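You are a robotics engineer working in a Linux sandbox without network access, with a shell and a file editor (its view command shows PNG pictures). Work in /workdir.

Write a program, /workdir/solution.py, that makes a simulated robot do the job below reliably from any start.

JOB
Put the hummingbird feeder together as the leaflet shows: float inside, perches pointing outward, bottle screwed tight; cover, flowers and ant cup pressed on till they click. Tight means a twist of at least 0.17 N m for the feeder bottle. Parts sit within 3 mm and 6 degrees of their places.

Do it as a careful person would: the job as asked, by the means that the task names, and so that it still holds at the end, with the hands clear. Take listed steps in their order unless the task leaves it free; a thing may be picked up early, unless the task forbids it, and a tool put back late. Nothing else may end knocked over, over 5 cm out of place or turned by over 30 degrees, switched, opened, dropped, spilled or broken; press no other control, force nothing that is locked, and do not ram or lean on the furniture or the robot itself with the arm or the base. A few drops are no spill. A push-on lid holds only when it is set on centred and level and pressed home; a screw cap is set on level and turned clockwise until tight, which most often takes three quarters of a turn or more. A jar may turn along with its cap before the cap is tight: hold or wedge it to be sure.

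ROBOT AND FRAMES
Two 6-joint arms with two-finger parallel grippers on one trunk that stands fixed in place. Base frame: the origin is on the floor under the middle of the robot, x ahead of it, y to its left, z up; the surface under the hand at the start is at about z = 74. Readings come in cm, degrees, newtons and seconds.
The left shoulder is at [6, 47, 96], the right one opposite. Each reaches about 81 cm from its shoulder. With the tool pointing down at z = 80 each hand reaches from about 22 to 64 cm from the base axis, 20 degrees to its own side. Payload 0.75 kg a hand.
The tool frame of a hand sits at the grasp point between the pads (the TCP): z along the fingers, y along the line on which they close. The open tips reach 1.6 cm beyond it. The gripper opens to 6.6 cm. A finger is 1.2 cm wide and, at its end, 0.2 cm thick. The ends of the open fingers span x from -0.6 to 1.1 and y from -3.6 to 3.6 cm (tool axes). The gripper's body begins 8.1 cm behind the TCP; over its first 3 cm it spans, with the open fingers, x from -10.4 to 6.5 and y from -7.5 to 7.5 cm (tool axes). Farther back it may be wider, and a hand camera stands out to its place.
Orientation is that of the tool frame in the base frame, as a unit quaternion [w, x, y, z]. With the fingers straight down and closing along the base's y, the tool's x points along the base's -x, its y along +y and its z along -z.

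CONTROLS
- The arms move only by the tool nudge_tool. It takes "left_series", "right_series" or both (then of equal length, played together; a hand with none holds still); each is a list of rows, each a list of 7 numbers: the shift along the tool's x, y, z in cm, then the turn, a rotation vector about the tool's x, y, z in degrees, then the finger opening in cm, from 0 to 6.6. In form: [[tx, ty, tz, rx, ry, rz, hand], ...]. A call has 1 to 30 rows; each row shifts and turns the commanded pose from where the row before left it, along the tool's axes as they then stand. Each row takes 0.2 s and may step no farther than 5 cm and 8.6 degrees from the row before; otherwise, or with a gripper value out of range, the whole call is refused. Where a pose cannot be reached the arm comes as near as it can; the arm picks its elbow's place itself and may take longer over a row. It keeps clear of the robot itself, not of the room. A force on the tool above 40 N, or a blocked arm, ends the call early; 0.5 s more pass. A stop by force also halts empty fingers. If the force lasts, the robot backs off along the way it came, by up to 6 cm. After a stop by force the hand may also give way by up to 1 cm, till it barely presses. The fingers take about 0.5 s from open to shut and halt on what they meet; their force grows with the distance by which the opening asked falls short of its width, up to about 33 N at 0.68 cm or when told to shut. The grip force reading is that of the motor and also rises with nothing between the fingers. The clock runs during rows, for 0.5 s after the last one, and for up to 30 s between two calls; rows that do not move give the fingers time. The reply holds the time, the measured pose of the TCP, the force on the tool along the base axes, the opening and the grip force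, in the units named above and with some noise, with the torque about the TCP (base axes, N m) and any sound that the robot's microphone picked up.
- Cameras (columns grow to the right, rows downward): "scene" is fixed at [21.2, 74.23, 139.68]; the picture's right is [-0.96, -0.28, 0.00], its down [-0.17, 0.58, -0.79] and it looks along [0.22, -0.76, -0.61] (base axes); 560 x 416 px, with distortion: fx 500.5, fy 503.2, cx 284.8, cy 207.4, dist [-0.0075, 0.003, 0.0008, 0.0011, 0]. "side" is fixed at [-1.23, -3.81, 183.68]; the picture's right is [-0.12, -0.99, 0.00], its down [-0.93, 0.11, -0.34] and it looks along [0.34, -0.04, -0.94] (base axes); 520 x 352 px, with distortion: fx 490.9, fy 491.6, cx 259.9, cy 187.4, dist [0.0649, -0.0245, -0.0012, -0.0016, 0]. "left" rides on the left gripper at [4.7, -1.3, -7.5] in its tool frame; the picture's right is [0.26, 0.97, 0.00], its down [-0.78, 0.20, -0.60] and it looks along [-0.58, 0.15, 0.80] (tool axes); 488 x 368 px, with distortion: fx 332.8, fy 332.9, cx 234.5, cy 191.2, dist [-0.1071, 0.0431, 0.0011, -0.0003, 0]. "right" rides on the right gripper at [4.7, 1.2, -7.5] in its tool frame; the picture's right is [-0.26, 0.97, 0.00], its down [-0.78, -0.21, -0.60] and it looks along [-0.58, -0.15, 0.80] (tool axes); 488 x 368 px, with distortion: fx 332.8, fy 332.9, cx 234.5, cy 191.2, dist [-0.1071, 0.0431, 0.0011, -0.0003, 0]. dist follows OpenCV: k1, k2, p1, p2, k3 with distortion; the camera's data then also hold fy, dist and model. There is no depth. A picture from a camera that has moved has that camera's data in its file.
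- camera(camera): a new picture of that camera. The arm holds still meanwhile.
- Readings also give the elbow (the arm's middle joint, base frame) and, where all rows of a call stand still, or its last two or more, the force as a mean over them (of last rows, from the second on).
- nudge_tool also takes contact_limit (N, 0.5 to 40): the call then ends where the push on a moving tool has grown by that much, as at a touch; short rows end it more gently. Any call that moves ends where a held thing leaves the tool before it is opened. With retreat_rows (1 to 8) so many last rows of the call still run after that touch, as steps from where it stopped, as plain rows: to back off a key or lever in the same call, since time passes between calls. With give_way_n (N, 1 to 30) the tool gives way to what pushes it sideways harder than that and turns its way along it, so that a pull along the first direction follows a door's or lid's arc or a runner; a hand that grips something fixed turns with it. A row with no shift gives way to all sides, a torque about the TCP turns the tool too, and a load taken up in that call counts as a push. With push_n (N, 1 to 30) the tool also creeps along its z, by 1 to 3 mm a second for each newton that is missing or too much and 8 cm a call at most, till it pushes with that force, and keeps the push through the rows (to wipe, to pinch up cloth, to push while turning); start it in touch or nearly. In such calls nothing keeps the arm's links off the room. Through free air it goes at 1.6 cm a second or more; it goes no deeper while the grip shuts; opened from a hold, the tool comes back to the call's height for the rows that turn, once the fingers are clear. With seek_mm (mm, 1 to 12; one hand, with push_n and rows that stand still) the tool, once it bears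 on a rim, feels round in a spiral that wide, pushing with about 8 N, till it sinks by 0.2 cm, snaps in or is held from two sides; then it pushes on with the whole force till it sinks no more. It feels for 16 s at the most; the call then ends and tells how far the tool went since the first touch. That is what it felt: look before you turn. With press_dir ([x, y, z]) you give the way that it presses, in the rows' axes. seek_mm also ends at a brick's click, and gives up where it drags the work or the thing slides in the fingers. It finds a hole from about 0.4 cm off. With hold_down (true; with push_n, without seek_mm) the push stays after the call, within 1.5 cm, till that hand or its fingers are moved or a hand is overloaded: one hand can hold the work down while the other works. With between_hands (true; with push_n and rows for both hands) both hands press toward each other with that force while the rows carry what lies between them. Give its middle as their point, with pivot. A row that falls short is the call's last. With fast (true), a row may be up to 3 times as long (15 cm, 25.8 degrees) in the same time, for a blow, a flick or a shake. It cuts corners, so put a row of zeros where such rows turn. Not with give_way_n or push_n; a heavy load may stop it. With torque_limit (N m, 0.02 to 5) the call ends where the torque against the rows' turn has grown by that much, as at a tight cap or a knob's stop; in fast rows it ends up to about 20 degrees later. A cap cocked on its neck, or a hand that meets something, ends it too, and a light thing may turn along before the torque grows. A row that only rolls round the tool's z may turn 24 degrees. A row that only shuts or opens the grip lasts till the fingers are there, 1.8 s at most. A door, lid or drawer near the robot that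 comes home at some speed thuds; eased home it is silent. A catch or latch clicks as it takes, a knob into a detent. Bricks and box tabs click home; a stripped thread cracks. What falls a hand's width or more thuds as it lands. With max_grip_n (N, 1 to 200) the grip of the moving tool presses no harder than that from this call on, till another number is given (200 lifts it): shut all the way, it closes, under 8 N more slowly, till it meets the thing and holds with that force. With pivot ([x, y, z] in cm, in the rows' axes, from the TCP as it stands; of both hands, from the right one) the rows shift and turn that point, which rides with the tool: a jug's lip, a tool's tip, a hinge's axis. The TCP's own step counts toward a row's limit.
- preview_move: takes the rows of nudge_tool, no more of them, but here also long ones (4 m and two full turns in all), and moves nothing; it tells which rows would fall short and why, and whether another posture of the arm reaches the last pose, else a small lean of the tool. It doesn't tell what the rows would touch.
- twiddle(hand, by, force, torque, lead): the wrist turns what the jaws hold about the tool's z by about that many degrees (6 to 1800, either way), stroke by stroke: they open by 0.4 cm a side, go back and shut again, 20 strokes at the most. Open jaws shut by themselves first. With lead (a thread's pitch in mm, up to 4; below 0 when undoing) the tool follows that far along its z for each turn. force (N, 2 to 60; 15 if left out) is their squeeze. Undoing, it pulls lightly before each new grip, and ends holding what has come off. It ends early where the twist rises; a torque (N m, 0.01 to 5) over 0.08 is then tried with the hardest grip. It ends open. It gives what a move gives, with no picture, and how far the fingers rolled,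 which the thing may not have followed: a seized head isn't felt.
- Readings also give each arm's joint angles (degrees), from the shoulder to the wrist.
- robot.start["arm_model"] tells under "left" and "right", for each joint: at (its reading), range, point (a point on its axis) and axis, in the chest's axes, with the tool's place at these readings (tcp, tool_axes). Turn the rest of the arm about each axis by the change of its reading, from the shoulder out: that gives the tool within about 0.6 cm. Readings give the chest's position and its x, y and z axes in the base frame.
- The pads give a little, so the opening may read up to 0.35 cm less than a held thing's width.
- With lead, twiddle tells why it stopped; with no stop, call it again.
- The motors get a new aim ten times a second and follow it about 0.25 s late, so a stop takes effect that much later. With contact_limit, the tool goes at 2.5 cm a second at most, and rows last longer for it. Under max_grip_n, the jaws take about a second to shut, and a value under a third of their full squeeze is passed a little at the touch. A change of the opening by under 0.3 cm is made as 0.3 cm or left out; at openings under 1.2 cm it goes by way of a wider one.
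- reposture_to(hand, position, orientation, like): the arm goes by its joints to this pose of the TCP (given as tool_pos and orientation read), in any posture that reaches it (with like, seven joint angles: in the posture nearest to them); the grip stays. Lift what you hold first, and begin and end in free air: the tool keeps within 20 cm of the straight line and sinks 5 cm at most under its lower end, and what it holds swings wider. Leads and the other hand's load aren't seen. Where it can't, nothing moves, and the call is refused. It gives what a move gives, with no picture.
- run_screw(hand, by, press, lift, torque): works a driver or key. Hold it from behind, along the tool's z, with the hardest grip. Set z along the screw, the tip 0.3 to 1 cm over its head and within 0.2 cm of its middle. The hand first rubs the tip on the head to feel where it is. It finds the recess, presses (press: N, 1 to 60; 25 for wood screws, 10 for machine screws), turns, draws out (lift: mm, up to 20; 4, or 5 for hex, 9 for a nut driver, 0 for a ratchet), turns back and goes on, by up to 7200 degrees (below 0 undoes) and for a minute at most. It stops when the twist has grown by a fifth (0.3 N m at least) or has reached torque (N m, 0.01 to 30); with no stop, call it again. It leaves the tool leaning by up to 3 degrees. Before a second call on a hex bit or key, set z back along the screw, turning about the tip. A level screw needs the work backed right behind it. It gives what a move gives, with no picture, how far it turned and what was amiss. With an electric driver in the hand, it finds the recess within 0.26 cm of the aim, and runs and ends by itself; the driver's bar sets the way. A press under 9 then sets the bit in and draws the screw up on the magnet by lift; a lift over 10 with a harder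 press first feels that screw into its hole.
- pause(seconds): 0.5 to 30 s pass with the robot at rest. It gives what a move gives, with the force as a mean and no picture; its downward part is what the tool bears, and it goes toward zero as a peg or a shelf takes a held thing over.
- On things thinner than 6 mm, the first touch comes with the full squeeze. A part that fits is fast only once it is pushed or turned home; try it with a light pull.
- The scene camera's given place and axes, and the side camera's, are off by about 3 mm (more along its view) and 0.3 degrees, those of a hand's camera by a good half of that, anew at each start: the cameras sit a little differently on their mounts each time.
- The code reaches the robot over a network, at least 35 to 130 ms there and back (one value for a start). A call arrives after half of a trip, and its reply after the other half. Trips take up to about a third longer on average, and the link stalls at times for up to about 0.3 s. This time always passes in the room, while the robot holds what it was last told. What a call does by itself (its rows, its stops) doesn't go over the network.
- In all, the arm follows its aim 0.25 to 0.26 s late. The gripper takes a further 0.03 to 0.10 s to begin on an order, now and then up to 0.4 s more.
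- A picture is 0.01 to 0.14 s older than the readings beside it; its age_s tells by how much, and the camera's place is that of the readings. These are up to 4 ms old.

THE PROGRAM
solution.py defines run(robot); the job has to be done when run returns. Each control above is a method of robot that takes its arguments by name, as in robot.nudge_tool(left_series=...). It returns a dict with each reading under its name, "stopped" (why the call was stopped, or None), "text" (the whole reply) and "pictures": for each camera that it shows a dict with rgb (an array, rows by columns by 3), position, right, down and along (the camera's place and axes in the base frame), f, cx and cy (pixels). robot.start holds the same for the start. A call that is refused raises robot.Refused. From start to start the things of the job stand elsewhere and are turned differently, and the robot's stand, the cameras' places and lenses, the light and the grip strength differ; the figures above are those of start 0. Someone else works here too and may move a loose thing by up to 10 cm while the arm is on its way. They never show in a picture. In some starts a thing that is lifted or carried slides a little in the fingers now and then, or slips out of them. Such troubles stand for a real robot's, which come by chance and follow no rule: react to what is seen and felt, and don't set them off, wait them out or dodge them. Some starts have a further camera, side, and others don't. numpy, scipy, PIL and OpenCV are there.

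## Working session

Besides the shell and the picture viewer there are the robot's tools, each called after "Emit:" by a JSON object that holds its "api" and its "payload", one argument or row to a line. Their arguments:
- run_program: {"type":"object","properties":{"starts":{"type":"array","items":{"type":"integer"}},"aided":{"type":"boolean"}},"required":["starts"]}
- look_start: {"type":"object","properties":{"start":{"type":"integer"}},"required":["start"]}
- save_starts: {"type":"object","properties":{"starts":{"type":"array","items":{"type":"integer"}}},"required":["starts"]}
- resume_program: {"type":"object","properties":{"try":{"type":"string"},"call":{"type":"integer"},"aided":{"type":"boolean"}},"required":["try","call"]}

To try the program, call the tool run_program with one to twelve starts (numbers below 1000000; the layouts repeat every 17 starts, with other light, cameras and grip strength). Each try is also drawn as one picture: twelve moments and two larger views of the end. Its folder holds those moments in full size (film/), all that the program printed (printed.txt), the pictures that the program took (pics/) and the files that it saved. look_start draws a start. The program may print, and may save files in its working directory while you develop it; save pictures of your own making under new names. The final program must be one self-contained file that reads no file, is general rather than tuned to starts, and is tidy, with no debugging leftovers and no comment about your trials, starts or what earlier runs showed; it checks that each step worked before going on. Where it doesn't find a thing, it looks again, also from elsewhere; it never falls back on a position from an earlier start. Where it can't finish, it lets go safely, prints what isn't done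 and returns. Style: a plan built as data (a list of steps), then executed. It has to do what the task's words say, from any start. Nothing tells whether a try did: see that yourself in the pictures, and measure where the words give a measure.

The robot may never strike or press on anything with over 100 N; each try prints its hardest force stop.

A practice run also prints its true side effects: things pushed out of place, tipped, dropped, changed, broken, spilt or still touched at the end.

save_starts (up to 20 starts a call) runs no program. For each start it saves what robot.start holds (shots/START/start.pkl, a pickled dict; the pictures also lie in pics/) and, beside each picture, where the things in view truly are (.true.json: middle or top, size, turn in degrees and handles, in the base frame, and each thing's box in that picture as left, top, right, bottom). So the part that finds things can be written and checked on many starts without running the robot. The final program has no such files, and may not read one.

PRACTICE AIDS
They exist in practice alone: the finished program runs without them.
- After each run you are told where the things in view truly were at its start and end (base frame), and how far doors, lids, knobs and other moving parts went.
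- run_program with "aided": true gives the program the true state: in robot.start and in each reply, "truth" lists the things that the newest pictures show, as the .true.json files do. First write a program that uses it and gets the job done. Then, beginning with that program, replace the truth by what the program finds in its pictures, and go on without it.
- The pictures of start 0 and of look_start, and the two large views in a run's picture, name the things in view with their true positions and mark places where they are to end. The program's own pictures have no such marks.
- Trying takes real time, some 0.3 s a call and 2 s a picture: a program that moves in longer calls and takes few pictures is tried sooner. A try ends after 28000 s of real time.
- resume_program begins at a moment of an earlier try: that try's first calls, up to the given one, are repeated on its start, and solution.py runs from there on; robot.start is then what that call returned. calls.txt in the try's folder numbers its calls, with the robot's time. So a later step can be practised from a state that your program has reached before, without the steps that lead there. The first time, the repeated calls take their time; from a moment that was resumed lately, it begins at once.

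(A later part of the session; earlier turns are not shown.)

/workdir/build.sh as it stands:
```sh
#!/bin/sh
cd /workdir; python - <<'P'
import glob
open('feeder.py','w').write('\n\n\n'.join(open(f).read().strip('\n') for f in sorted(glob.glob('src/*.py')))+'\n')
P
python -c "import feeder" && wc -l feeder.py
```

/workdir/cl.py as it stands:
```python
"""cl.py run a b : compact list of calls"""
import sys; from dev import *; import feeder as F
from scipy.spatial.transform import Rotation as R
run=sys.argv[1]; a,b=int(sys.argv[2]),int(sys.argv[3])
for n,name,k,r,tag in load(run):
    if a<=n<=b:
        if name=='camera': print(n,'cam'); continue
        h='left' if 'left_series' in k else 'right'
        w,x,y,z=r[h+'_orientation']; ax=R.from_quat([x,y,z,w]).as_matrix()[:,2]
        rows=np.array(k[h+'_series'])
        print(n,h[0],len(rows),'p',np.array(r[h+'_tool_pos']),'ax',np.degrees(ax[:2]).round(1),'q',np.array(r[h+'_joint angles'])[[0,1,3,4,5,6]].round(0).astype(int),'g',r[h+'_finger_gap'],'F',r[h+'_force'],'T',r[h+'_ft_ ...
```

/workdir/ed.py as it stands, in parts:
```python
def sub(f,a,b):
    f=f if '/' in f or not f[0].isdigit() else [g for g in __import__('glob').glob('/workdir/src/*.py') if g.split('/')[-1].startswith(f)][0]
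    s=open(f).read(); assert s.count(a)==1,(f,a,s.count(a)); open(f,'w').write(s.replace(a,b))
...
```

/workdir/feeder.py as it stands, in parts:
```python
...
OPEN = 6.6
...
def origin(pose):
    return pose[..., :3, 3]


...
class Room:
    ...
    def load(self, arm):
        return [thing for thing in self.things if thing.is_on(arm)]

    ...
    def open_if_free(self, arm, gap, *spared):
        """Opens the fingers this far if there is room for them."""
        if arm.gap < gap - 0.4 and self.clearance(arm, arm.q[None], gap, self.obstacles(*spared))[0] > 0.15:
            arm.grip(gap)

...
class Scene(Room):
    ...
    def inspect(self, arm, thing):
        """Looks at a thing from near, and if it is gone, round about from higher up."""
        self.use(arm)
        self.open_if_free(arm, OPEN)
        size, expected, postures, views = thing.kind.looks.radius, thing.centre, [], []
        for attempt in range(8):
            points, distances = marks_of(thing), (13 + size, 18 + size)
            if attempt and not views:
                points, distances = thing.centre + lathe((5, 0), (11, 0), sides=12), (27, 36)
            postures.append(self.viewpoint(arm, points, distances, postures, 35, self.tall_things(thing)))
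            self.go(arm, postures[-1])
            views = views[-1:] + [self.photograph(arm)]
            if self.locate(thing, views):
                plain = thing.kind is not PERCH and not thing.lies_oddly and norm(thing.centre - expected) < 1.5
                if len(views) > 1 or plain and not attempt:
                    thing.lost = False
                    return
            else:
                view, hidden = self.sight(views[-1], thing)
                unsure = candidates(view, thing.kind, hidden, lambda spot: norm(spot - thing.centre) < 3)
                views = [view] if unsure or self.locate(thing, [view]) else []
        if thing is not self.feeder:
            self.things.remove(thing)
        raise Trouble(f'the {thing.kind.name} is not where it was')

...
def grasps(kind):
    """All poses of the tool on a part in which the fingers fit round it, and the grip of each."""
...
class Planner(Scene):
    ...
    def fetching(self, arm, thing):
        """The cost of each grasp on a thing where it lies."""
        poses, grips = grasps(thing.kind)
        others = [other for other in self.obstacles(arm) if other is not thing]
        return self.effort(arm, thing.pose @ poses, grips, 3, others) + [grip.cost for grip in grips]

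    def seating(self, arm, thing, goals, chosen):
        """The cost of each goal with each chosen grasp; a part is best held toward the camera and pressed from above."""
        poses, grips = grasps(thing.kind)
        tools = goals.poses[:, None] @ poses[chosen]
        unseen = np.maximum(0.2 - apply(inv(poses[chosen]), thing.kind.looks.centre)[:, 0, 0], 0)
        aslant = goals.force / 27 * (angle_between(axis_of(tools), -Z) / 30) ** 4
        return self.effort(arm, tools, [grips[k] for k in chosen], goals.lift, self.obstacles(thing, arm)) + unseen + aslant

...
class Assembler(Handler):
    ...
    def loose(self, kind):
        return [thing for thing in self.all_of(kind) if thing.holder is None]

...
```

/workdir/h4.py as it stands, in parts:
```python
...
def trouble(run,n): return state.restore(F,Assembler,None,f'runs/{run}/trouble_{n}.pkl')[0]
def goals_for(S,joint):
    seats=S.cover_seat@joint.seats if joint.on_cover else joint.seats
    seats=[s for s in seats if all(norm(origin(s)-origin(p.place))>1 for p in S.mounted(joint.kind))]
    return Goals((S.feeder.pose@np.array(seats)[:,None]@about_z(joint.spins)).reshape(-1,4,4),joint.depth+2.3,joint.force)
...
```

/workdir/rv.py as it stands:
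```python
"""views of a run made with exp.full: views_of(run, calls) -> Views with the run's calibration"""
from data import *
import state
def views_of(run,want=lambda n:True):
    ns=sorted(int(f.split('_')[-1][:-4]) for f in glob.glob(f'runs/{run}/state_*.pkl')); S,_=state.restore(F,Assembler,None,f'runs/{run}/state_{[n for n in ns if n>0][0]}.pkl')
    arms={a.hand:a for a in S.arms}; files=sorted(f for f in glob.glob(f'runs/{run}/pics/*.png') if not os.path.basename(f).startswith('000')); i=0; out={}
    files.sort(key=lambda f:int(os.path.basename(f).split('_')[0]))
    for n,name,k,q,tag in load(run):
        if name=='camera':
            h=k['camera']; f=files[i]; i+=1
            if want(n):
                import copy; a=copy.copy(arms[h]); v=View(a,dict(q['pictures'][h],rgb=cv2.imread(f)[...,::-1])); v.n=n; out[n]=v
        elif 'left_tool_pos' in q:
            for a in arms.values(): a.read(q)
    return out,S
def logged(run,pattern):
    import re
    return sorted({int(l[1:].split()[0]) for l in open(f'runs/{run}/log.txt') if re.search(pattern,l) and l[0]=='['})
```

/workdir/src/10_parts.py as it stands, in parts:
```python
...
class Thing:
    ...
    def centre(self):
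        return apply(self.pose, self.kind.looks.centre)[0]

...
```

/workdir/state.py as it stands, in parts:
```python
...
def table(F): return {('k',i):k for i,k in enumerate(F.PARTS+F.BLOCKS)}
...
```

```bash
cd /workdir && cat src/10_parts.py src/20_arm.py
```

```text
# ---------------------------------------------------------------- the parts

@dataclass(eq=False)
class Grip:
    """A place to pinch a part: the fingers close through `centre` along one of the `axes`.

    Their tips reach `depth` past it, from any side in steps of `step` degrees.
    A grip that is not `firm` serves to carry a part, but not to push it into its seat.
    """
    centre: tuple
    axes: list
    width: float
    depth: float
    cost: float = 0.0
    step: float = 7.5
    firm: bool = True

    @property
    def gap(self):
        return min(self.width + (1.3 if self.firm else 0.9), OPEN)


@dataclass(eq=False)
class Kind:
    """What a kind of thing looks like, how it can lie and how it can be held.

    `rests` are the turns in which it lies on a table, the usual one first; `topples` pairs further
    turns in which it may be let go with those in which it then comes to rest.
    """
    name: str
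    colour: str
    solids: list
    count: int = 1
    symmetry: int = 0
    patches: dict = field(default_factory=dict)
    rests: list = field(default_factory=lambda: [np.eye(4)])
    topples: list = field(default_factory=list)
    grips: list = field(default_factory=list)
    bulk: list = None

    def __post_init__(self):
        self.looks = Shape(self.solids)
        self.bulk = Shape(self.bulk or self.solids)
        steady = [rest for rest in self.rests if apply(rest, self.bulk.points)[:, 2].max() < 8]
        self.drops = [(rest, rest) for rest in steady] + self.topples


ANY_WAY = list(about_z(24)[:12, :3, 1])
LUGS = around(box((5.7, 8.4), (-0.89, 0.89), (0, 1.8)), 4)

BASE = Kind(
    'base', 'red', [lathe((5.96, 0), (5.99, 2.6), sides=64)] + LUGS, symmetry=4,
    patches={'dark': around(box((7.07, 7.94), (-0.435, 0.435), [1.8]), 4)},
    bulk=[lathe((5.9, 0), (5.9, 0.3)), lathe((0.2, 0), (0.2, 2.6))] + LUGS
    + around(box((5.6, 5.98), (-1.15, 1.15), (0, 2.6)), 16))

FLOAT_ASLANT = turn(Y, 132.8)
FLOAT = Kind(
    'float', 'white', [lathe((1.9, 0), (2.1, 0.2), (2.1, 0.33)), lathe((0.74, 0.3), (0.74, 1.8))],
    patches={'dark': [lathe((0.4, 1.76), sides=24)]},
    rests=[np.eye(4), FLOAT_ASLANT, turn(Y, 180)],
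    topples=[(turn(Y, 35), np.eye(4)), (turn(Y, 60), np.eye(4)), (turn(Y, 110), FLOAT_ASLANT)],
    grips=[Grip((0, 0, 1.3), ANY_WAY, 1.45, 0.55), Grip((0, 0, 0.25), ANY_WAY, 4.2, 0.55, cost=2, firm=False)])

COVER = Kind(
    'cover', 'red', [lathe((6.2, 0.75), (6.2, 1.07), sides=64), lathe((1.95, 0.7), (1.95, 3.0)),
                     lathe((5.55, 0), (5.55, 0.7), sides=64)], symmetry=4,
    patches={'dark': around(lathe((0.414, 1.07), sides=24) + 4.3 * X, 4)},
    grips=[Grip((0, 0, 2.3), ANY_WAY, 3.9, 0.7)])

FLOWER_DOWN = turn(Y, 68) @ turn(Z, 36)
FLOWER = Kind(
    'flower', 'yellow', [lathe((0.72, 0.92), (0.72, 2.4), sides=16), lathe((0.34, 0), (0.39, 0.1), (0.39, 1), sides=16)]
    + around(lathe((0.58, 2.12), (0.58, 2.47), sides=16) + 0.725 * X, 5), count=4, symmetry=5,
    patches={'dark': [lathe((0.19, 2.5), sides=16)]},
    rests=[np.eye(4), FLOWER_DOWN, turn(Y, 180)],
    topples=[(turn(Y, 30) @ FLOWER_DOWN, FLOWER_DOWN)],
    grips=[Grip((0, 0, 2.3), list(about_z(10)[:5, :3, 0]), 2.48, 0.6),
           Grip((0, 0, 2.3), list(about_z(10)[:5, :3, 1]), 2.54, 0.6, cost=0.5),
           Grip((0, 0, 1.35), list(about_z(10)[:5, :3, 1]), 1.42, 0.35, cost=2, firm=False)])

NOSE_DOWN, NOSE_UP, ON_SIDE = turn(Y, 37.8), turn(Y, -90), turn(Y, -17) @ turn(X, [90, -90])
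PERCH = Kind(
    'perch', 'green', [bevelled((-0.68, 0.68), (-0.68, 0.68), (-0.8, 0.8), 0.07),
                       bevelled((-0.39, 0.39), (-0.39, 0.39), (-2.3, 0), 0.05),
                       apply(shift(0.32 * Z) @ turn(Y, 90), lathe((0.205, 0), (0.205, 3.31), sides=12)),
                       apply(shift([3.31, 0, 0.32]) @ turn(X, 90), lathe((0.21, -1.5), (0.21, 1.5), sides=12))],
    count=4, symmetry=1,
    rests=[NOSE_DOWN, turn(X, 180), NOSE_UP, *ON_SIDE],
    topples=[(turn(Y, pitch), NOSE_DOWN) for pitch in (10, -14, 60)] + [(turn(Y, -112), NOSE_UP)],
    grips=[Grip((0, 0, 0), [Y], 1.3, 0.5, step=5),
           Grip((0, 0, 0), [Y], 1.3, 0.1, cost=1, step=10, firm=False),
           Grip((0, 0, -1.65), [X, Y], 0.75, 0.25, cost=2, step=10, firm=False),
           Grip((1.9, 0, 0.32), list(turn(X, np.arange(0, 180, 15))[:, :3, 1]), 0.4, 0.4, cost=3.5, step=15, firm=False)])

BOTTLE = Kind(
    'bottle', 'pink', [lathe((1.15, 2.1), (2.28, 3.34), (2.58, 3.95), (2.58, 10.8), (2.25, 11.34), (1.47, 11.7))],
    patches={'red': [lathe((1.57, 11.58), (1.57, 11.68)), lathe((0.48, 11.7), (0.48, 12.68), sides=16)],
             'white': [lathe((1.24, 0), (1.24, 2.1))]},
    bulk=[lathe((1.4, 2.25), (2.6, 3.6), (2.6, 11.2), (1.55, 11.8)), lathe((1.27, 0), (1.27, 2.3)),
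          lathe((0.46, 11.7), (0.46, 12.7))],
    rests=[np.eye(4), turn(Y, 90)],
    grips=[Grip((0, 0, height), ANY_WAY, 5.2, 0.9) for height in (7.0, 8.5, 10.0)])

CUP = Kind(
    'ant cup', 'red', [lathe((2.3, 0), (2.3, 1.86))],
    bulk=[lathe((2.3, 0), (2.3, 1.86)), lathe((0.9, 0), (0.9, 3.8))],
    grips=[Grip((0, 0, 1.1), ANY_WAY, 4.6, 0.6)])


def covered_base(seat):
    """The base with the cover pressed on in this pose, as one kind of thing."""
    def seated(solids):
        return [apply(seat, solid) for solid in solids]

    return Kind('feeder', 'red', BASE.solids + seated(COVER.solids[:2]), symmetry=4,
                patches={'dark': BASE.patches['dark'] + seated(COVER.patches['dark'] + [lathe((1.35, 3.0))])},
                grips=[Grip(apply(seat, np.array(grip.centre))[0], grip.axes, grip.width, grip.depth) for grip in COVER.grips])


PARTS = [BASE, COVER, BOTTLE, CUP, FLOWER, PERCH, FLOAT]

BLOCKS = [Kind('block', 'tan', [box((-length / 2, length / 2), (-width / 2, width / 2), (0, height))], symmetry=2)
          for length, width, height in ((20, 7, 1.8), (16, 4, 1.6), (7, 7, 1.8))]


class Thing:
    """A thing in the room. Its place is kept relative to what holds it: a hand, a part, or nothing."""

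    def __init__(self, kind, pose):
        self.kind, self.holder, self.place, self.lost = kind, None, pose, False

    @property
    def pose(self):
        return self.place if self.holder is None else self.holder.pose @ self.place

    @pose.setter
    def pose(self, pose):
        self.place = pose if self.holder is None else inv(self.holder.pose) @ pose

    @property
    def centre(self):
        return apply(self.pose, self.kind.looks.centre)[0]

    @property
    def lies_oddly(self):
        return self.kind is not BOTTLE and angle_between(self.pose[2, :3], self.kind.rests[0][2, :3]) > 15

    def give_to(self, holder):
        pose, self.holder = self.pose, holder
        self.pose = pose

    def is_on(self, other):
        return self is other or self.holder is other or isinstance(self.holder, Thing) and self.holder.is_on(other)

    def distance(self, points):
        return self.kind.bulk.distance(apply(inv(self.pose), points))


def fixture(name, xs, ys, zs, pose=np.eye(4)):
    return Thing(Kind(name, None, [box(xs, ys, zs)]), pose)
# ---------------------------------------------------------------- the arms

LINKS = [(Z, (0, 0, 0)), (Y, (6, 0, 30)), (Y, (0, 0, 30)), (Z, (0, 0, 0)), (Y, (0, 0, 0)), (Z, (0, 0, 20))]
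JOINT_LOW = np.array([-120, -70, 22, -165, 14, -168])
JOINT_HIGH = np.array([120, 66, 160, 165, 120, 168])
DOWN = turn(Y, 180)
PAD = np.array([0.28, 0, 1.55])
STIFFNESS = np.array([5, 4.9, 18, 5, 10, 5])
JERKY = np.array([0, 0, 0.5, 0.5, 0, 0.5])
CALIBRATION_SPREAD = np.repeat([2.5, 2.5, 0.15, 0.2, 0.05], 3)


def finger(gap, side, z):
    """Cross-section of a finger at this z of the tool."""
    root = np.clip((PAD[2] - z) / 6.05, 0, 1)
    across = gap / 2 + np.array([0.25 * root, 0.25 + 2.45 * root])
    return grid(np.linspace(-0.3 - 0.75 * root, 0.87 + 1.25 * root, 3), side * across, [z])


HAND_BODY = np.vstack([
    grid((-3.5, -1, 1.5), np.linspace(-7.5, 7.5, 7), (-10.8, -8.1)),
    grid((3.8, 6.5), (-2.5, 0, 2.5), (-10, -6.5)),
    grid((-10.4, -8.2, -6), (-2.4, 2.4), (-11, -8.5)),
    grid((-13.5, -10, -6), (-2.4, 2.4), (-16, -11.3)),
    grid((-4, 0, 4), (-4, 4), (-23, -20, -17, -14))])


@cache
def finger_points(gap):
    levels = (*np.linspace(1.6, -2, 11), -2.6, -3.4, -4.5, -6.2)
    return np.vstack([finger(gap, side, z) for side in (-1, 1) for z in levels])


class Arm:
    """One arm with its hand camera.

    Joint angles are always those that the motors read. `error` holds what separates them from the
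    truth: six joint offsets, the camera's shift and turn on its mount, and a shift of the shoulder.
    """

    def __init__(self, robot, hand):
        self.robot, self.hand = robot, hand
        self.side = 1 if hand == 'left' else -1
        self.shoulder = np.array([6, 47 * self.side, 96.0])
        self.mount = pose_from(np.array([[0.256 * self.side, 0.9666, 0], [-0.776, 0.205 * self.side, -0.5965],
                                         [-0.5765, 0.1525 * self.side, 0.8026]]), [4.7, -1.25 * self.side, -7.57])
        lens = robot.start['pictures'][hand]
        self.lens = np.array([[lens['f'], 0, lens['cx']], [0, lens['fy'], lens['cy']], [0, 0, 1]])
        self.picture_size = np.array(lens['rgb'].shape[1::-1])
        self.cast = np.ones(3, np.float32)
        self.error, self.strained, self.tip = np.zeros(15), np.zeros(6), PAD
        self.snaps = 0
        self.read(robot.start)
        self.opening = min(self.gap, OPEN)
        self.aim = self.q - np.mean(self.play(self.q), 0)

    # kinematics

    def chain(self, q):
        """The nominal frames of the six joints and of the tool."""
        frames = [shift(self.shoulder)]
        for (axis, link), angle in zip(LINKS, np.moveaxis(q, -1, 0)):
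            frames.append(frames[-1] @ turn(axis, angle) @ shift(link))
        return frames

    def angles(self, pose):
        """The nominal joint angles for a pose of the tool; NaN where it is out of reach."""
        wrist = origin(pose) - 20 * axis_of(pose) - self.shoulder
        upper, bend, span = np.hypot(6, 30), np.arctan2(6, 30), norm(wrist)
        with np.errstate(invalid='ignore'):
            lean = np.arctan2(norm(wrist[..., :2]), wrist[..., 2]) - np.arccos((36 + span ** 2) / (2 * upper * span))
            elbow = np.pi - np.arccos((upper ** 2 + 900 - span ** 2) / (60 * upper))
        arm = np.degrees([np.arctan2(wrist[..., 1], wrist[..., 0]), lean - bend, elbow + bend])
        hand = turn(Y, -np.nan_to_num(arm[1] + arm[2])) @ turn(Z, -arm[0]) @ pose
        rest = np.degrees([np.arctan2(hand[..., 1, 2], hand[..., 0, 2]), np.arccos(np.clip(hand[..., 2, 2], -1, 1)),
                           np.arctan2(hand[..., 2, 1], -hand[..., 2, 0])])
        return np.moveaxis(np.concatenate([arm, rest]), 0, -1)

    def tool(self, q):
        return shift(self.error[12:]) @ self.chain(q + self.error[:6])[-1]

    def solve(self, pose):
        """The readings at which the tool truly has this pose; NaN where it is out of reach."""
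        q = self.angles(shift(-self.error[12:]) @ pose) - self.error[:6]
        return np.where(((q > JOINT_LOW) & (q < JOINT_HIGH)).all(-1)[..., None], q, np.nan)

    @property
    def pose(self):
        return self.tool(self.q)

    @property
    def eye(self):
        """The camera's pose in the tool's frame."""
        return self.mount @ shift(self.error[6:9]) @ rot(self.error[9:12])

    def error_effects(self, q, point):
        """How each entry of `error` shifts and turns a point that rides with the camera."""
        frames = self.chain(q + self.error[:6])
        camera = frames[-1] @ self.eye
        hinges = [(frame[:3, :3] @ axis, origin(frame)) for frame, (axis, _) in zip(frames, LINKS)]
        hinges += [(axis, origin(camera)) for axis in camera[:3, :3].T]
        turns = [np.r_[np.radians(np.cross(axis, point - at)), axis] for axis, at in hinges]
        shifts = [np.r_[axis, 0, 0, 0] for axis in (*camera[:3, :3].T, X, Y, Z)]
        return np.array(turns[:6] + shifts[:3] + turns[6:] + shifts[3:]).T

    # motion

    @staticmethod
    def play(q):
        """How far each joint rests from its aim after rising and after falling: sag and friction."""
        reach = 30.6 * np.sin(np.radians(q[1] + 11.3)) + 30 * np.sin(np.radians(q[1] + q[2])) - 26
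        return (np.array([-0.09, 0.25 + 0.01 * reach, 0.0, -0.13, -0.14, -0.1]),
                np.array([0.09, 1.0 + 0.043 * reach, 0.7, 0.13, 0.14, 0.1]))

    def read(self, reply):
        w, x, y, z = reply[self.hand + '_orientation']
        tool = pose_from(Rotation.from_quat([x, y, z, w]).as_matrix().T, reply[self.hand + '_tool_pos'])
        self.q = self.angles(tool)
        self.gap = reply[self.hand + '_finger_gap']
        self.force, self.torque = (np.array(reply[self.hand + name]) for name in ('_force', '_ft_torque'))
        self.reply = reply

    def send(self, rows, **options):
        """Plays rows of six numbers with the present finger opening."""
        series = [[float(value) for value in (*row, self.opening)] for row in rows]
        self.read(self.robot.nudge_tool(**{self.hand + '_series': series}, **options))
        self.aim = np.clip(self.aim, *(self.q + self.strained - self.play(self.q)[::-1]))
        self.snaps += str(self.reply.get('heard')).count('snap') - str(self.reply.get('heard')).count('pop')
        return self.reply

    def insist(self, rows):
        """Plays rows that have to run to their end."""
        reply = self.send(rows)
        if reply['stopped'] or any('out of reach' in key for key in reply):
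            self.aim = self.q - np.mean(self.play(self.q), 0)
            raise Trouble(f"the {self.hand} arm was stopped: {reply['stopped'] or 'out of reach'}")

    def follow(self, path, stride=4.0):
        """Moves through the postures of a path, aiming past each by the play of the joints."""
        aims, at, heading = [self.aim], self.q, np.zeros(6)
        for q in path:
            moving = np.abs(q - at) > 0.03
            heading, at = np.where(moving, np.sign(q - at), heading), np.where(moving, q, at)
            last, aim = aims[-1], np.where(moving, q - np.where(heading > 0, *self.play(q)), aims[-1])
            if not heading[1]:
                aim[1] = q[1] - np.mean(self.play(q), 0)[1]
            poses = self.chain(np.linspace(last, aim, 9))[-1]
            travel = 8 * twist_to(poses[:-1], poses[1:])
            count = max(norm(travel[:, :3]).max() / stride, norm(travel[:, 3:]).max() / 8, np.abs(aim - last).max() / 9)
            aims += list(np.linspace(last, aim, int(count) + 2)[1:])
        poses = self.chain(np.array(aims))[-1]
        steps = inv(poses[:-1]) @ poses[1:]
        rows = np.c_[origin(steps), rotvec(steps)]
        self.strained = np.zeros(6)
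        for first in range(0, len(rows), 30):
            self.aim = aims[min(first + 30, len(rows))]
            self.insist(rows[first:first + 30])
        self.aim = np.where(heading != 0, self.q - np.where(heading > 0, *self.play(self.q)), self.aim)

    def line(self, goal):
        """Postures along the straight way of the tool to a pose."""
        travel = twist_to(self.pose, goal)
        count = int(max(norm(travel[:3]), norm(travel[3:]) / 4)) + 1
        return self.solve(twisted(self.pose, np.outer(np.arange(1, count + 1) / count, travel)))

    def slide(self, goal):
        path = self.line(goal)
        if np.isnan(path).any():
            raise Trouble(f'the {self.hand} arm cannot reach that far')
        self.follow(path)

    def retreat(self, goal):
        """Slides toward a pose as far as the arm reaches."""
        path = self.line(goal)
        if np.isfinite(path[0, 0]):
            self.follow(path[np.isfinite(path[:, 0]).cumprod() > 0])

    def finely(self, goal, spared=JERKY):
        """A posture for a goal close by that spares the joints which move in jerks."""
        q = self.solve(goal)
        if np.isnan(q).any():
            raise Trouble(f'the {self.hand} arm cannot reach that far')
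        posture = np.where(np.abs(q - self.q) < spared, self.q, q)
        for joints, axes in (([0, 1, 4], [0, 1, 2]), ([0, 4], [0, 1])):
            tip = apply(self.tool(posture), self.tip)[0]
            slopes, miss = self.error_effects(posture, tip)[np.ix_(axes, joints)], (apply(goal, self.tip)[0] - tip)[axes]
            posture[joints] += slopes.T @ np.linalg.solve(slopes @ slopes.T + 0.004 * np.eye(len(axes)), miss)
            if not -0.5 < posture[1] - self.q[1] < 0.05:
                break
            posture[1] = self.q[1]
        return posture

    def miss(self, goal):
        return apply(goal, self.tip)[0] - apply(self.pose, self.tip)[0]

    def settle(self, goal, tolerance):
        """Corrects the place of the tip by the readings: sideways to this tolerance, in height only roughly."""
        for _ in range(5):
            miss = self.miss(goal)
            level = -0.2 < miss[2] < 0.35
            if level and norm(miss[:2]) < tolerance:
                return
            self.follow([self.finely(shift(-miss[2] * level * Z) @ goal, 2.5 * JERKY)])

    def lean(self, goal, force):
        """Aims at a pose close by in such a way that the tool presses down with this force if it is held there.

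        Only the loaded joints are aimed further; a plain aim beyond the pose would tilt the wrist.
        """
        q = self.finely(goal)
        rising, falling = self.play(q)
        play = np.where(np.abs(q - self.q) < 0.03, np.clip(q - self.aim + self.strained, rising, falling),
                        np.where(q > self.q, rising, falling))
        play[1] = rising[1]
        self.strained = -force * self.error_effects(q, origin(goal))[2, :6] * np.degrees(0.01) / STIFFNESS
        aim = q - play + self.strained
        poses = self.chain(np.linspace(self.aim, aim, 3))[-1]
        steps = inv(poses[:-1]) @ poses[1:]
        self.insist(np.c_[origin(steps), rotvec(steps)])
        self.aim = aim

    def press(self, force):
        """Presses down where the tool is, building the force up in steps."""
        for share in (0.4, 0.8, 1):
            self.lean(self.pose, share * force)

    def grip(self, opening):
        self.opening = float(np.clip(opening, 0, OPEN))
        self.send(np.zeros((1, 6)))
```

```bash
cd /workdir && cat exp.py h4.py q3.py lg.sh; grep -n "not between" runs/021_start19/*.txt | head; ls runs/021_start19
```

```text
"""helpers for experiments on the robot"""
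import os; os.environ['OMP_NUM_THREADS']=os.environ['OPENBLAS_NUM_THREADS']='1'
import sys; sys.path.insert(0,'/workdir')
from dev import *
import feeder as F, state, traceback
from feeder import *
def show(v,g=.7): return np.uint8(np.clip(255*(np.maximum(v.image,0)/255)**g,0,255)).copy()
def overlay(im,v,pose,solids,col=(0,255,255)):
    p,n=v.outline(pose,solids)
    for x,y in project(v.lens,p):
        if 0<=y<im.shape[0]-1 and 0<=x<im.shape[1]-1: im[int(round(y)),int(round(x))]=col
def instrument(cls,P):
    """log calls of the main methods; save overlays of each picture with the state after it was used"""
    os.makedirs('ov',exist_ok=True); last=[]
    def draw(S):
        if last:
            v,n=last[0]; im=show(v)
            for t in S.things:
                if t.kind not in BLOCKS and norm(t.centre-origin(v.camera))<45 and apply(inv(v.camera),t.centre)[0,2]>3:
                    pose=v.arm.tool(v.q)@inv(v.arm.pose)@t.pose if t.is_on(v.arm) else t.pose
                    for sol in [t.kind.solids]+list(t.kind.patches.values()): overlay(im,v,pose,sol,(255,0,255) if t.is_on(v.arm) else (0,255,255))
            cv2.imwrite('ov/%03d.png'%n,im[...,::-1])
    def err(th):
        name={'feeder':'base'}.get(th.kind.name,th.kind.name); ts=[t for t in P.truth or [] if NAMES.get(t['name'])==name]
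        if not ts: return ''
        c=apply(th.pose,np.array({'perch':[1.4,0,-.75],'bottle':[0,0,6.35],'ant cup':[0,0,1.9],'base':[0,0,1.3]}.get(name,th.kind.looks.centre)))[0]
        t=min(ts,key=lambda t:norm(c-t['centre'])); return 'ERR %s tilt %.0f/%s'%((c-t['centre']).round(1),angle_between(axis_of(th.pose),Z),t['tilt'])
    def wrap(name):
        f=getattr(cls,name)
        def g(S,*a,**k):
            th=next((x for x in a if isinstance(x,Thing)),None); before=th.pose if th else None
            r=f(S,*a,**k)
            if name=='photograph': last[:]=[(r,P.n)]; draw(S)
            elif name=='search': F.SCORE='score %.2f share %.2f pts %d'%(r.score,r.share,r.points)
            elif name in('next_move','better_site'):
                m=r; tl=lambda T:round(angle_between(axis_of(T),-Z))
                P.note('MOVE',name,'%.1f'%m.cost,*((m.thing.kind.name,m.arm.hand,'w',m.grip.width,'tilts',tl(m.thing.pose@m.grasp),tl(m.goal@m.grasp),'from',m.thing.centre,'up',m.thing.pose[2,:3],'to',origin(m.goal),'RELAY' if m.rest is not None else '') if m.arm else ()))
            else:
                P.note(name,th.kind.name,r if name in('locate','sits') else '%.2f/%d'%(r.share,r.points),twist_to(before,th.pose),F.SCORE if name=='locate' else F.LAST if name=='sits' else '',err(th)); draw(S)
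            return r
        setattr(cls,name,g)
    for n in ('photograph','locate','measure_held','sits','search','next_move','better_site'): wrap(n)
    F.SCORE=F.LAST=''; ofit=F.fit
    def fit(*a,**k):
        m=ofit(*a,**k); F.LAST='share %.2f pts %d'%(m.share,m.points); return m
    F.fit=fit
    osink=cls.sink; olean=Arm.lean; trace=[]
    def lean(s,goal,force):
        olean(s,goal,force)
        if trace: trace.append('%d:%.2f,%.2f,%.2f/%.0f'%(force,*(-s.miss(trace[0])),s.force[2]))
    Arm.lean=lean
    def sink(arm,home,joint):
        trace[:]=[home]
        try: r=osink(arm,home,joint); P.note('SINK %.2f snapped %s'%(r,arm.snaps),' '.join(trace[1:])); return r
        finally: trace.clear()
    cls.sink=staticmethod(sink); ostroke=cls.stroke
    def stroke(S,arm):
        r=ostroke(S,arm); P.note('STROKE %.0f %.2f z %.2f'%(*r,arm.pose[2,3])); return r
    cls.stroke=stroke; ogrip=Arm.grip
    def grip(s,o):
        ogrip(s,o)
        if o==0: P.note('grip',s.hand,s.gap,s.force,s.reply[s.hand+'_grasp_force'])
    Arm.grip=grip
    osend=Arm.send
    def send(s,rows,**k):
        r=osend(s,rows,**k)
        odd={a:b for a,b in r.items() if not a.startswith(('left_','right_','chest','left joints allow','right joints allow')) and a not in('text','pictures','clock','truth','stops so far') and not a.startswith('stopped in') and b is not None}
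        if odd and odd!={'heard':'snap'}: P.note('  send',s.hand,len(rows),{a:(np.round(b,2) if a=='press_dir' else b) for a,b in k.items()},'gap',s.gap,'F',r[s.hand+'_force'],'T',r[s.hand+'_ft_torque'],odd)
        return r
    Arm.send=send
def rel(S,thing):
    """thing in the feeder's frame"""
    T=inv(S.feeder.pose)@thing.pose; return np.r_[origin(T),rotvec(T)]
def checkpoint(S,P,name,extra=None):
    state.save(F,S,f'state_{P.n}.pkl',extra); P.note('CHECKPOINT',name,P.n)

def resumed(cls,P,run,n):
    S,extra=state.restore(F,cls,P,f'/workdir/runs/{run}/state_{n}.pkl'); P.n=n; return S,extra

def full(robot,resume=None,first=None):
    """the plan with checkpoints; resume=(run,call)"""
    P=Proxy(robot); instrument(Assembler,P); S=Assembler(P); i0=0
    if resume: S,i0=resumed(Assembler,P,*resume)
    def pr(*a): P.note('PRINT',*a)
    F.print=pr; count=[]; osucc=F.succeeds
    def succeeds(robot,action,*a):
        r=osucc(robot,action,*a)
        if not r:
            state.save(F,S,f'trouble_{P.n}.pkl',i); count.append(i)
            if count.count(i)>3 or P.clock>1500: raise RuntimeError('enough')
        return r
    F.succeeds=succeeds
    try:
        for i,step in list(enumerate(PLAN))[i0 if first is None else first:]:
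            P.note('STEP',i,step.name); state.save(F,S,f'state_{P.n}.pkl',i)
            if not carry_out(P,S,step): P.note('FAILED'); print('FAILED',step.name); carry_out(P,S,PLAN[-1]); return
            if i==0: P.note('found',[(t.kind.name[:3],*t.centre[:2].round().tolist()) for t in S.things])
        P.note('DONE'); print('done')
    except Exception: P.note(traceback.format_exc()); print('CRASH',PLAN[i].name,traceback.format_exc()[-60:])
from rv import *
import time
def trouble(run,n): return state.restore(F,Assembler,None,f'runs/{run}/trouble_{n}.pkl')[0]
def goals_for(S,joint):
    seats=S.cover_seat@joint.seats if joint.on_cover else joint.seats
    seats=[s for s in seats if all(norm(origin(s)-origin(p.place))>1 for p in S.mounted(joint.kind))]
    return Goals((S.feeder.pose@np.array(seats)[:,None]@about_z(joint.spins)).reshape(-1,4,4),joint.depth+2.3,joint.force)
tl=lambda T:round(angle_between(axis_of(T),-Z))
def desc(m): return '%.1f '%m.cost+(f'{m.arm.hand} w{m.grip.width} tilts {tl(m.thing.pose@m.grasp)},{tl(m.goal@m.grasp)} to {origin(m.goal)} up {m.goal[2,:3]}' if m.arm else '')
def at(run,n): return state.restore(F,Assembler,None,f'runs/{run}/state_{n}.pkl')[0]
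from h4 import *
def chain(S,t,joint):
    g=goals_for(S,joint)
    for i in range(5):
        t0=time.time(); m=S.next_move([t],g); print('  ',desc(m),'%.1fs'%(time.time()-t0))
        if m.rest is None: break
        t.pose=m.rest if t.kind.symmetry else spun_like(t.kind,m.rest,m.rest)
S=trouble('020_start1',191); S.table[1,1]=80
t=S.loose(FLOAT)[0]
t.pose=on_table(FLOAT,shift([35.8,15.5,0])@turn(Y,180)); chain(S,t,FLOAT_ON_PIN)
for run,n,joint in (('020_start11',454,PERCH_IN_LUG),('020_start5',547,FLOWER_IN_COVER),('020_start7',402,PERCH_IN_LUG)):
    S=trouble(run,n); print(run)
    for t in S.all_of(joint.kind):
        if t.holder is not S.feeder:
            if t.holder: t.give_to(None); t.pose=on_table(t.kind,shift([35.3,-6.7,0])@turn(Z,30)@t.kind.rests[1 if t.kind is FLOWER else 0])
            print(' ',t.centre); chain(S,t,joint)
for run in('020_start7','020_start10','020_start15','020_start16','020_start5'):
    n=logged(run,'STEP 9')[0]; S=at(run,n); print(run,S.loose(BOTTLE)[0].centre); chain(S,S.loose(BOTTLE)[0],BOTTLE_IN_NECK)
#!/bin/sh
# lg.sh run from to [pattern] [width]
awk -v a=$2 -v b=$3 '{n=substr($1,2)+0; if ($0 ~ /^\[/) ok=(n>=a && n<=b); if (ok) print}' runs/$1/log.txt | grep -E "${4:-.}" | sed -E 's/ cpu=[0-9]+//; s/  +/ /g; s/\[ /[/g; s/ \]/]/g' | cut -c1-${5:-150}
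runs/021_start19/log.txt:211:[720 t=924 cpu=47] PRINT   the ant cup is not between the fingers as it should be
calls.pkl
calls.txt
film
film.png
log.txt
ov
pics
printed.txt
solution.py
state_0.pkl
state_109.pkl
state_143.pkl
state_162.pkl
state_196.pkl
state_266.pkl
state_302.pkl
state_341.pkl
state_372.pkl
state_399.pkl
state_452.pkl
state_593.pkl
state_639.pkl
state_70.pkl
state_703.pkl
trouble_720.pkl
trouble_738.pkl
trouble_774.pkl
trouble_810.pkl
```

```bash
cd /workdir && ./lg.sh 021_start19 703 740 . 200; python cl.py 021_start19 712 721 | cut -c1-200
```

```text
[703 t=900] STEP 15 press the ant cup on
[705 t=903] locate feeder True [0.04 0.23 -0. 0.01 -0.02 4.09] score 0.89 share 0.84 pts 138 ERR [1. 0.1 0.1] tilt 0/0
[705 t=903] MOVE next_move 1.9 ant cup right w 4.6 tilts 0 0 from [43.56 -24.97 74.93] up [0. -0. 1.] to [31.52 -0.04 88.93] 
[707 t=907] locate ant cup True [-0.18 0.02 0.11 0.25 0.03 0.13] score 0.97 share 0.96 pts 146 ERR [1.2 0. 0.1] tilt 0/0
[710 t=909] locate ant cup True [-0.01 0.01 0.04 0.38 0.15 -0.15] score 0.96 share 0.95 pts 307 ERR [1.2 0. 0.2] tilt 1/0
[712 t=912] grip right 4.47 [-1.4 -0.3 7.4] 31.1
[714 t=914] measure_held ant cup 1.00/152 [-0.02 -0.01 0.01 0. -0.17 0.43] ERR [1.1 0. 0.1] tilt 1/0
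[716 t=918] measure_held ant cup 0.97/120 [-0.02 -0.01 0.04 0.05 0.32 0.29] ERR [0.8 -0. 0.1] tilt 4/5
[716 t=918] locate feeder False [0. 0. -0.07 -0.02 0.02 0.] score 0.81 share 0.65 pts 13 ERR [1. 0.1 0.] tilt 0/0
[717 t=920] send right 1 {} gap 6.58 F [-0.6, -3.2, -0.2] T [0.04, -0.04, 0.01] {'heard': 'thud, thud'}
[719 t=922] locate feeder True [-0.04 -0.01 0.1 -0.01 -0.01 0.16] score 0.95 share 0.93 pts 112 ERR [1. 0.1 0.1] tilt 0/0
[720 t=924] PRINT the ant cup is not between the fingers as it should be
[721 t=926] grip right 0.0 [0.1 -0.3 0.7] 24.3
[724 t=929] locate ant cup False [0. 0. 0. -0. 0. -0.] score 0.00 share 0.00 pts 0 ERR [23.8 -21.8 70.1] tilt 10/138
[724 t=929] locate ant cup False [0. 0. 0. -0. 0. -0.] score 0.00 share 0.00 pts 0 ERR [23.8 -21.8 70.1] tilt 10/138
[726 t=932] locate ant cup False [0. 0. 0. -0. 0. -0.] score 0.00 share 0.00 pts 0 ERR [23.8 -21.8 70.1] tilt 10/138
[726 t=932] locate ant cup False [0. 0. 0. -0. 0. -0.] score 0.00 share 0.00 pts 0 ERR [23.8 -21.8 70.1] tilt 10/138
[728 t=937] locate ant cup False [0. 0. 0. -0. 0. -0.] score 0.00 share 0.00 pts 0 ERR [23.8 -21.8 70.1] tilt 10/138
[728 t=937] locate ant cup False [0. 0. 0. -0. 0. -0.] score 0.00 share 0.00 pts 0 ERR [23.8 -21.8 70.1] tilt 10/138
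[730 t=941] locate ant cup False [0. 0. 0. -0. 0. -0.] score 0.00 share 0.00 pts 0 ERR [23.8 -21.8 70.1] tilt 10/138
[730 t=941] locate ant cup False [0. 0. 0. -0. 0. -0.] score 0.00 share 0.00 pts 0 ERR [23.8 -21.8 70.1] tilt 10/138
[732 t=945] locate ant cup False [0. 0. 0. -0. 0. -0.] score 0.00 share 0.00 pts 0 ERR [23.8 -21.8 70.1] tilt 10/138
[732 t=945] locate ant cup False [0. 0. 0. -0. 0. -0.] score 0.00 share 0.00 pts 0 ERR [23.8 -21.8 70.1] tilt 10/138
[734 t=948] locate ant cup False [0. 0. 0. -0. 0. -0.] score 0.00 share 0.00 pts 0 ERR [23.8 -21.8 70.1] tilt 10/138
[734 t=948] locate ant cup False [0. 0. 0. -0. 0. -0.] score 0.00 share 0.00 pts 0 ERR [23.8 -21.8 70.1] tilt 10/138
[736 t=952] locate ant cup False [0. 0. 0. -0. 0. -0.] score 0.00 share 0.00 pts 0 ERR [23.8 -21.8 70.1] tilt 10/138
[736 t=952] locate ant cup False [0. 0. 0. -0. 0. -0.] score 0.00 share 0.00 pts 0 ERR [23.8 -21.8 70.1] tilt 10/138
[738 t=955] locate ant cup False [0. 0. 0. -0. 0. -0.] score 0.00 share 0.00 pts 0 ERR [23.8 -21.8 70.1] tilt 10/138
[738 t=955] locate ant cup False [0. 0. 0. -0. 0. -0.] score 0.00 share 0.00 pts 0 ERR [23.8 -21.8 70.1] tilt 10/138
[738 t=955] PRINT the ant cup is not where it was
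712 r 1 p [ 41.95 -25.71  76.19] ax [-4.2 -0.1] q [  30   34  101    3   48 -136] g 4.47 F [-1.4, -0.3, 7.4] T [-0.13, 0.08, -0.04]  
713 r 4 p [ 42.03 -25.67  78.86] ax [-4.3  0. ] q [  30   31  100    3   52 -136] g 4.47 F [0.7, -0.8, -2.7] T [0.07, -0.05, 0.0]  
714 cam
715 r 17 p [23.93 -0.34 97.73] ax [-6.8 -4.5] q [ 67  36  53   4  98 -34] g 4.47 F [-2.4, -4.2, -0.8] T [0.03, -0.07, -0.02]  
716 cam
717 r 1 p [23.95 -0.3  97.77] ax [-6.7 -4.4] q [ 67  36  53   4  98 -34] g 6.58 F [-0.6, -3.2, -0.2] T [0.04, -0.04, 0.01] thud, thud 
718 r 9 p [ 27.06 -12.41  90.38] ax [-10.5 -20.1] q [ 59  30  80  -1  93 -14] g 6.58 F [2.5, 4.2, -0.4] T [-0.03, 0.07, -0.02]  
719 cam
720 r 7 p [32.89 -6.15 93.36] ax [ -6.9 -11.1] q [ 57  39  56   0  98 -37] g 6.58 F [-2.2, -4.1, -0.9] T [0.06, -0.08, -0.01]  
721 r 1 p [32.89 -6.15 93.35] ax [ -6.9 -11.1] q [ 57  39  56   0  98 -38] g 0.0 F [0.1, -0.3, 0.7] T [-0.03, -0.01, -0.02]  
```

```bash
cd /workdir && cat ed.py; python - <<'E'
from ed import *
sub('60',"""        self.open_if_free(arm, OPEN)
        size,""","""        if not self.load(arm):
            self.open_if_free(arm, OPEN)
        size,""")
E
./build.sh; ./lg.sh 021_start22 0 2000 "STEP|MOVE|PRINT" 220; ./lg.sh 021_start29 0 2000 "STEP|MOVE|PRINT" 220
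```

```text
def sub(f,a,b):
    f=f if '/' in f or not f[0].isdigit() else [g for g in __import__('glob').glob('/workdir/src/*.py') if g.split('/')[-1].startswith(f)][0]
    s=open(f).read(); assert s.count(a)==1,(f,a,s.count(a)); open(f,'w').write(s.replace(a,b))
def between(f,a,b,new):
    f=f if '/' in f or not f[0].isdigit() else [g for g in __import__('glob').glob('/workdir/src/*.py') if g.split('/')[-1].startswith(f)][0]
    s=open(f).read(); assert s.count(a)==1,(f,a,s.count(a)); i=s.index(a); j=s.index(b,i+1) if b else len(s); open(f,'w').write(s[:i]+new+s[j:])
2001 feeder.py
[0 t=0] STEP 0 find the parts
[71 t=122] STEP 1 set the float on its pin
[77 t=145] MOVE next_move 1.5 float left w 1.45 tilts 15 15 from [41.69 22.42 74.88] up [-0. 0. 1.] to [53.01 8.29 74.41] 
[109 t=177] STEP 2 press the cover on
[109 t=177] MOVE next_move 0.6 cover left w 3.9 tilts 15 15 from [44.67 41.16 75.48] up [-0. -0.01 1.] to [53.08 8.24 75.99] 
[159 t=229] STEP 3 stand the feeder where the flowers reach it
[159 t=229] MOVE better_site -114.1 feeder right w 3.9 tilts 45 45 from [53.28 7.87 76.58] up [0. -0. 1.] to [55.4 -48.6 74.] 
[181 t=274] STEP 4 press flower 1 on
[181 t=274] MOVE next_move 4.1 flower right w 2.48 tilts 30 30 from [35.39 12.96 75.23] up [0. -0. 1.] to [57.53 -45.07 76.21] 
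[263 t=361] STEP 5 press flower 2 on
[263 t=361] MOVE next_move 6.8 flower left w 2.48 tilts 15 15 from [59.12 22.08 75.23] up [-0. 0. 1.] to [43.18 -2.72 74.] RELAY
[273 t=383] MOVE next_move 10.1 flower left w 2.54 tilts 30 38 from [50.5 20.29 74.87] up [0.28 0.88 0.38] to [43.24 -2.83 74.] RELAY
[292 t=408] MOVE next_move 1.0 flower right w 2.48 tilts 8 7 from [43.25 -2.7 75.16] up [0. 0. 1.] to [51.44 -46.8 76.35] 
[332 t=458] STEP 6 press flower 3 on
[332 t=458] MOVE next_move 6.9 flower left w 2.48 tilts 0 0 from [49.41 25.28 75.23] up [-0. -0. 1.] to [37.28 9.18 74.] RELAY
[351 t=487] MOVE next_move 2.3 flower right w 2.48 tilts 22 22 from [37.25 9.44 75.13] up [-0.01 0.01 1.] to [59.02 -51.16 76.2] 
[393 t=539] STEP 7 press flower 4 on
[393 t=539] MOVE next_move 7.3 flower left w 2.48 tilts 15 15 from [63.91 40.98 75.23] up [-0. -0. 1.] to [43.17 -2.76 74.] RELAY
[412 t=564] MOVE next_move 0.6 flower right w 2.48 tilts 7 7 from [43.53 -2.37 75.2] up [0. -0. 1.] to [53.31 -52.56 76.34] 
[449 t=612] STEP 8 stand the feeder where the other parts reach it
[449 t=612] MOVE better_site inf
[449 t=612] STEP 9 set perch 1 in, pointing outward
[449 t=612] MOVE next_move 1.8 perch right w 1.3 tilts 23 15 from [47.71 -35.49 74.56] up [-0.61 -0. 0.79] to [62.09 -52.55 76.66] 
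[483 t=647] STEP 10 set perch 2 in, pointing outward
[483 t=647] MOVE next_move 2.2 perch right w 1.3 tilts 23 15 from [57.15 -21.29 74.56] up [-0.61 0. 0.79] to [49.29 -45.24 76.68] 
[517 t=686] STEP 11 set perch 3 in, pointing outward
[517 t=686] MOVE next_move 6.0 perch left w 1.3 tilts 3 3 from [38.41 0.46 74.56] up [-0.61 -0. 0.79] to [38.88 0.21 76.03] RELAY
[541 t=721] MOVE next_move 2.3 perch right w 1.3 tilts 28 10 from [38.29 0.14 74.62] up [-0.61 0. 0.79] to [59.56 -42.43 76.59] 
[575 t=764] STEP 12 set perch 4 in, pointing outward
[575 t=764] PRINT no hand can bring the perch to its place
[580 t=774] PRINT no hand can bring the perch to its place
[584 t=780] PRINT no hand can bring the perch to its place
[588 t=786] PRINT no hand can bring the perch to its place
[0 t=0] STEP 0 find the parts
[69 t=108] STEP 1 set the float on its pin
[69 t=108] MOVE next_move 2.4 float left w 1.45 tilts 22 23 from [37.68 19.69 74.9] up [-0. 0. 1.] to [50.22 0.55 74.41] 
[98 t=146] STEP 2 press the cover on
[98 t=146] MOVE next_move 2.0 cover left w 3.9 tilts 22 23 from [43.7 41.14 75.52] up [0. -0. 1.] to [50.24 0.42 76.02] 
[133 t=190] STEP 3 stand the feeder where the flowers reach it
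[133 t=190] MOVE better_site -139.8 feeder right w 3.9 tilts 22 22 from [50.18 -0.39 76.61] up [0. -0. 1.] to [39.4 8.2 74.] 
[152 t=220] STEP 4 press flower 1 on
[152 t=220] MOVE next_move 0.6 flower left w 2.48 tilts 8 7 from [54.61 16.62 75.23] up [-0. -0. 1.] to [43.17 10.37 76.24] 
[179 t=260] STEP 5 press flower 2 on
[179 t=260] MOVE next_move 1.0 flower left w 2.48 tilts 7 7 from [52.77 21.24 75.23] up [-0. -0. 1.] to [35.74 5.97 76.21] 
[210 t=297] STEP 6 press flower 3 on
[210 t=297] MOVE next_move 1.0 flower left w 2.48 tilts 7 8 from [51.48 27.56 75.23] up [0. -0. 1.] to [37.24 11.83 76.19] 
[238 t=331] STEP 7 press flower 4 on
[238 t=331] MOVE next_move 0.6 flower left w 2.48 tilts 7 8 from [60.52 41.1 75.23] up [-0. 0. 1.] to [41.67 4.46 76.24] 
[270 t=366] STEP 8 stand the feeder where the other parts reach it
[270 t=366] MOVE better_site -13.3 feeder right w 3.9 tilts 23 22 from [39.34 8.15 76.52] up [0. -0. 1.] to [58.4 -54.8 74.] 
[289 t=401] STEP 9 set perch 1 in, pointing outward
[289 t=401] MOVE next_move 1.9 perch right w 1.3 tilts 28 10 from [37.07 -15.68 74.56] up [-0.61 -0. 0.79] to [54.66 -48.36 76.72] 
[417 t=525] STEP 10 set perch 2 in, pointing outward
[417 t=525] MOVE next_move 2.4 perch right w 1.3 tilts 18 20 from [35.79 -4.38 74.56] up [-0.61 0. 0.79] to [64.89 -51.14 76.63] 
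[449 t=563] STEP 11 set perch 3 in, pointing outward
[449 t=563] PRINT no hand can bring the perch to its place
[458 t=577] PRINT no hand can bring the perch to its place
[467 t=599] PRINT no hand can bring the perch to its place
[475 t=613] PRINT no hand can bring the perch to its place
```

```bash
cd /workdir && cat > q4.py <<'E'
from h4 import *
for run,n in (('021_start22',575),('021_start29',449)):
    S=trouble(run,n); print(run,'table',S.table.tolist(),'feeder',S.feeder.centre)
    for t in S.things: print('  ',t.kind.name,t.centre.round(1),'on' if t.holder else '')
    g=goals_for(S,PERCH_IN_LUG); print(origin(g.poses))
    poses,grips=grasps(PERCH); firm=np.flatnonzero([x.firm for x in grips])
    for t in S.loose(PERCH):
        for arm in S.arms:
            c=S.seating(arm,t,g,firm); f=S.fetching(arm,t)
            print(t.centre,arm.hand,'seat',c.min(1),'fetch',f.min(),np.isfinite(f).sum())
E
python q4.py
```

```text
021_start22 table [[30.400000000000016, -59.59999999999965], [86.40000000000006, 76.40000000000228]] feeder [ 55.82 -48.87  76.58]
   feeder [ 55.8 -48.9  76.6] 
   bottle [58.5 -9.2 80.9] 
   ant cup [ 58.  -35.   74.9] 
   flower [ 59.6 -51.   77.5] on
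   flower [ 52.  -46.7  77.5] on
   flower [ 53.6 -52.6  77.5] on
   flower [ 58.1 -45.1  77.5] on
   perch [ 60.4 -41.2  75.9] on
   perch [ 64.1 -17.1  74.6] 
   perch [ 63.5 -53.4  75.9] on
   perch [ 48.2 -44.3  75.9] on
   block [58.5 34.  74.8] 
   block [58.5 -9.2 75. ] 
   block [ 43.6 -18.   74.9] 
[[ 51.98 -55.32  76.64]]
[ 64.12 -17.08  74.56] left seat [inf] fetch inf 0
[ 64.12 -17.08  74.56] right seat [inf] fetch 7.911012163050346 1
021_start29 table [[30.400000000000016, -64.79999999999973], [85.60000000000007, 71.2000000000022]] feeder [ 58.48 -54.93  76.66]
   feeder [ 58.5 -54.9  76.7] 
   bottle [ 49.6 -43.   76.6] 
   ant cup [ 52.9 -29.9  74.9] 
   flower [ 60.7 -58.6  77.5] on
   flower [ 62.1 -52.8  77.5] on
   flower [ 54.8 -57.   77.6] on
   flower [ 56.3 -51.3  77.6] on
   perch [ 66.2 -50.5  75.9] on
   perch [ 36.8 -40.9  74.6] 
   perch [ 75.6 -28.6  74.6] 
   perch [ 54.1 -47.2  76. ] on
   block [58.4 28.6 74.8] 
   block [ 57.3 -16.5  75. ] 
   block [ 43.3 -23.4  75.1] 
[[ 51.96 -58.64  76.75]
 [ 62.19 -61.45  76.7 ]]
[ 36.84 -40.88  74.56] left seat [inf inf] fetch inf 0
[ 36.84 -40.88  74.56] right seat [inf inf] fetch 0.006195944881918297 49
[ 75.61 -28.56  74.56] left seat [inf inf] fetch inf 0
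[ 75.61 -28.56  74.56] right seat [inf inf] fetch 5.529956957325135 3
```

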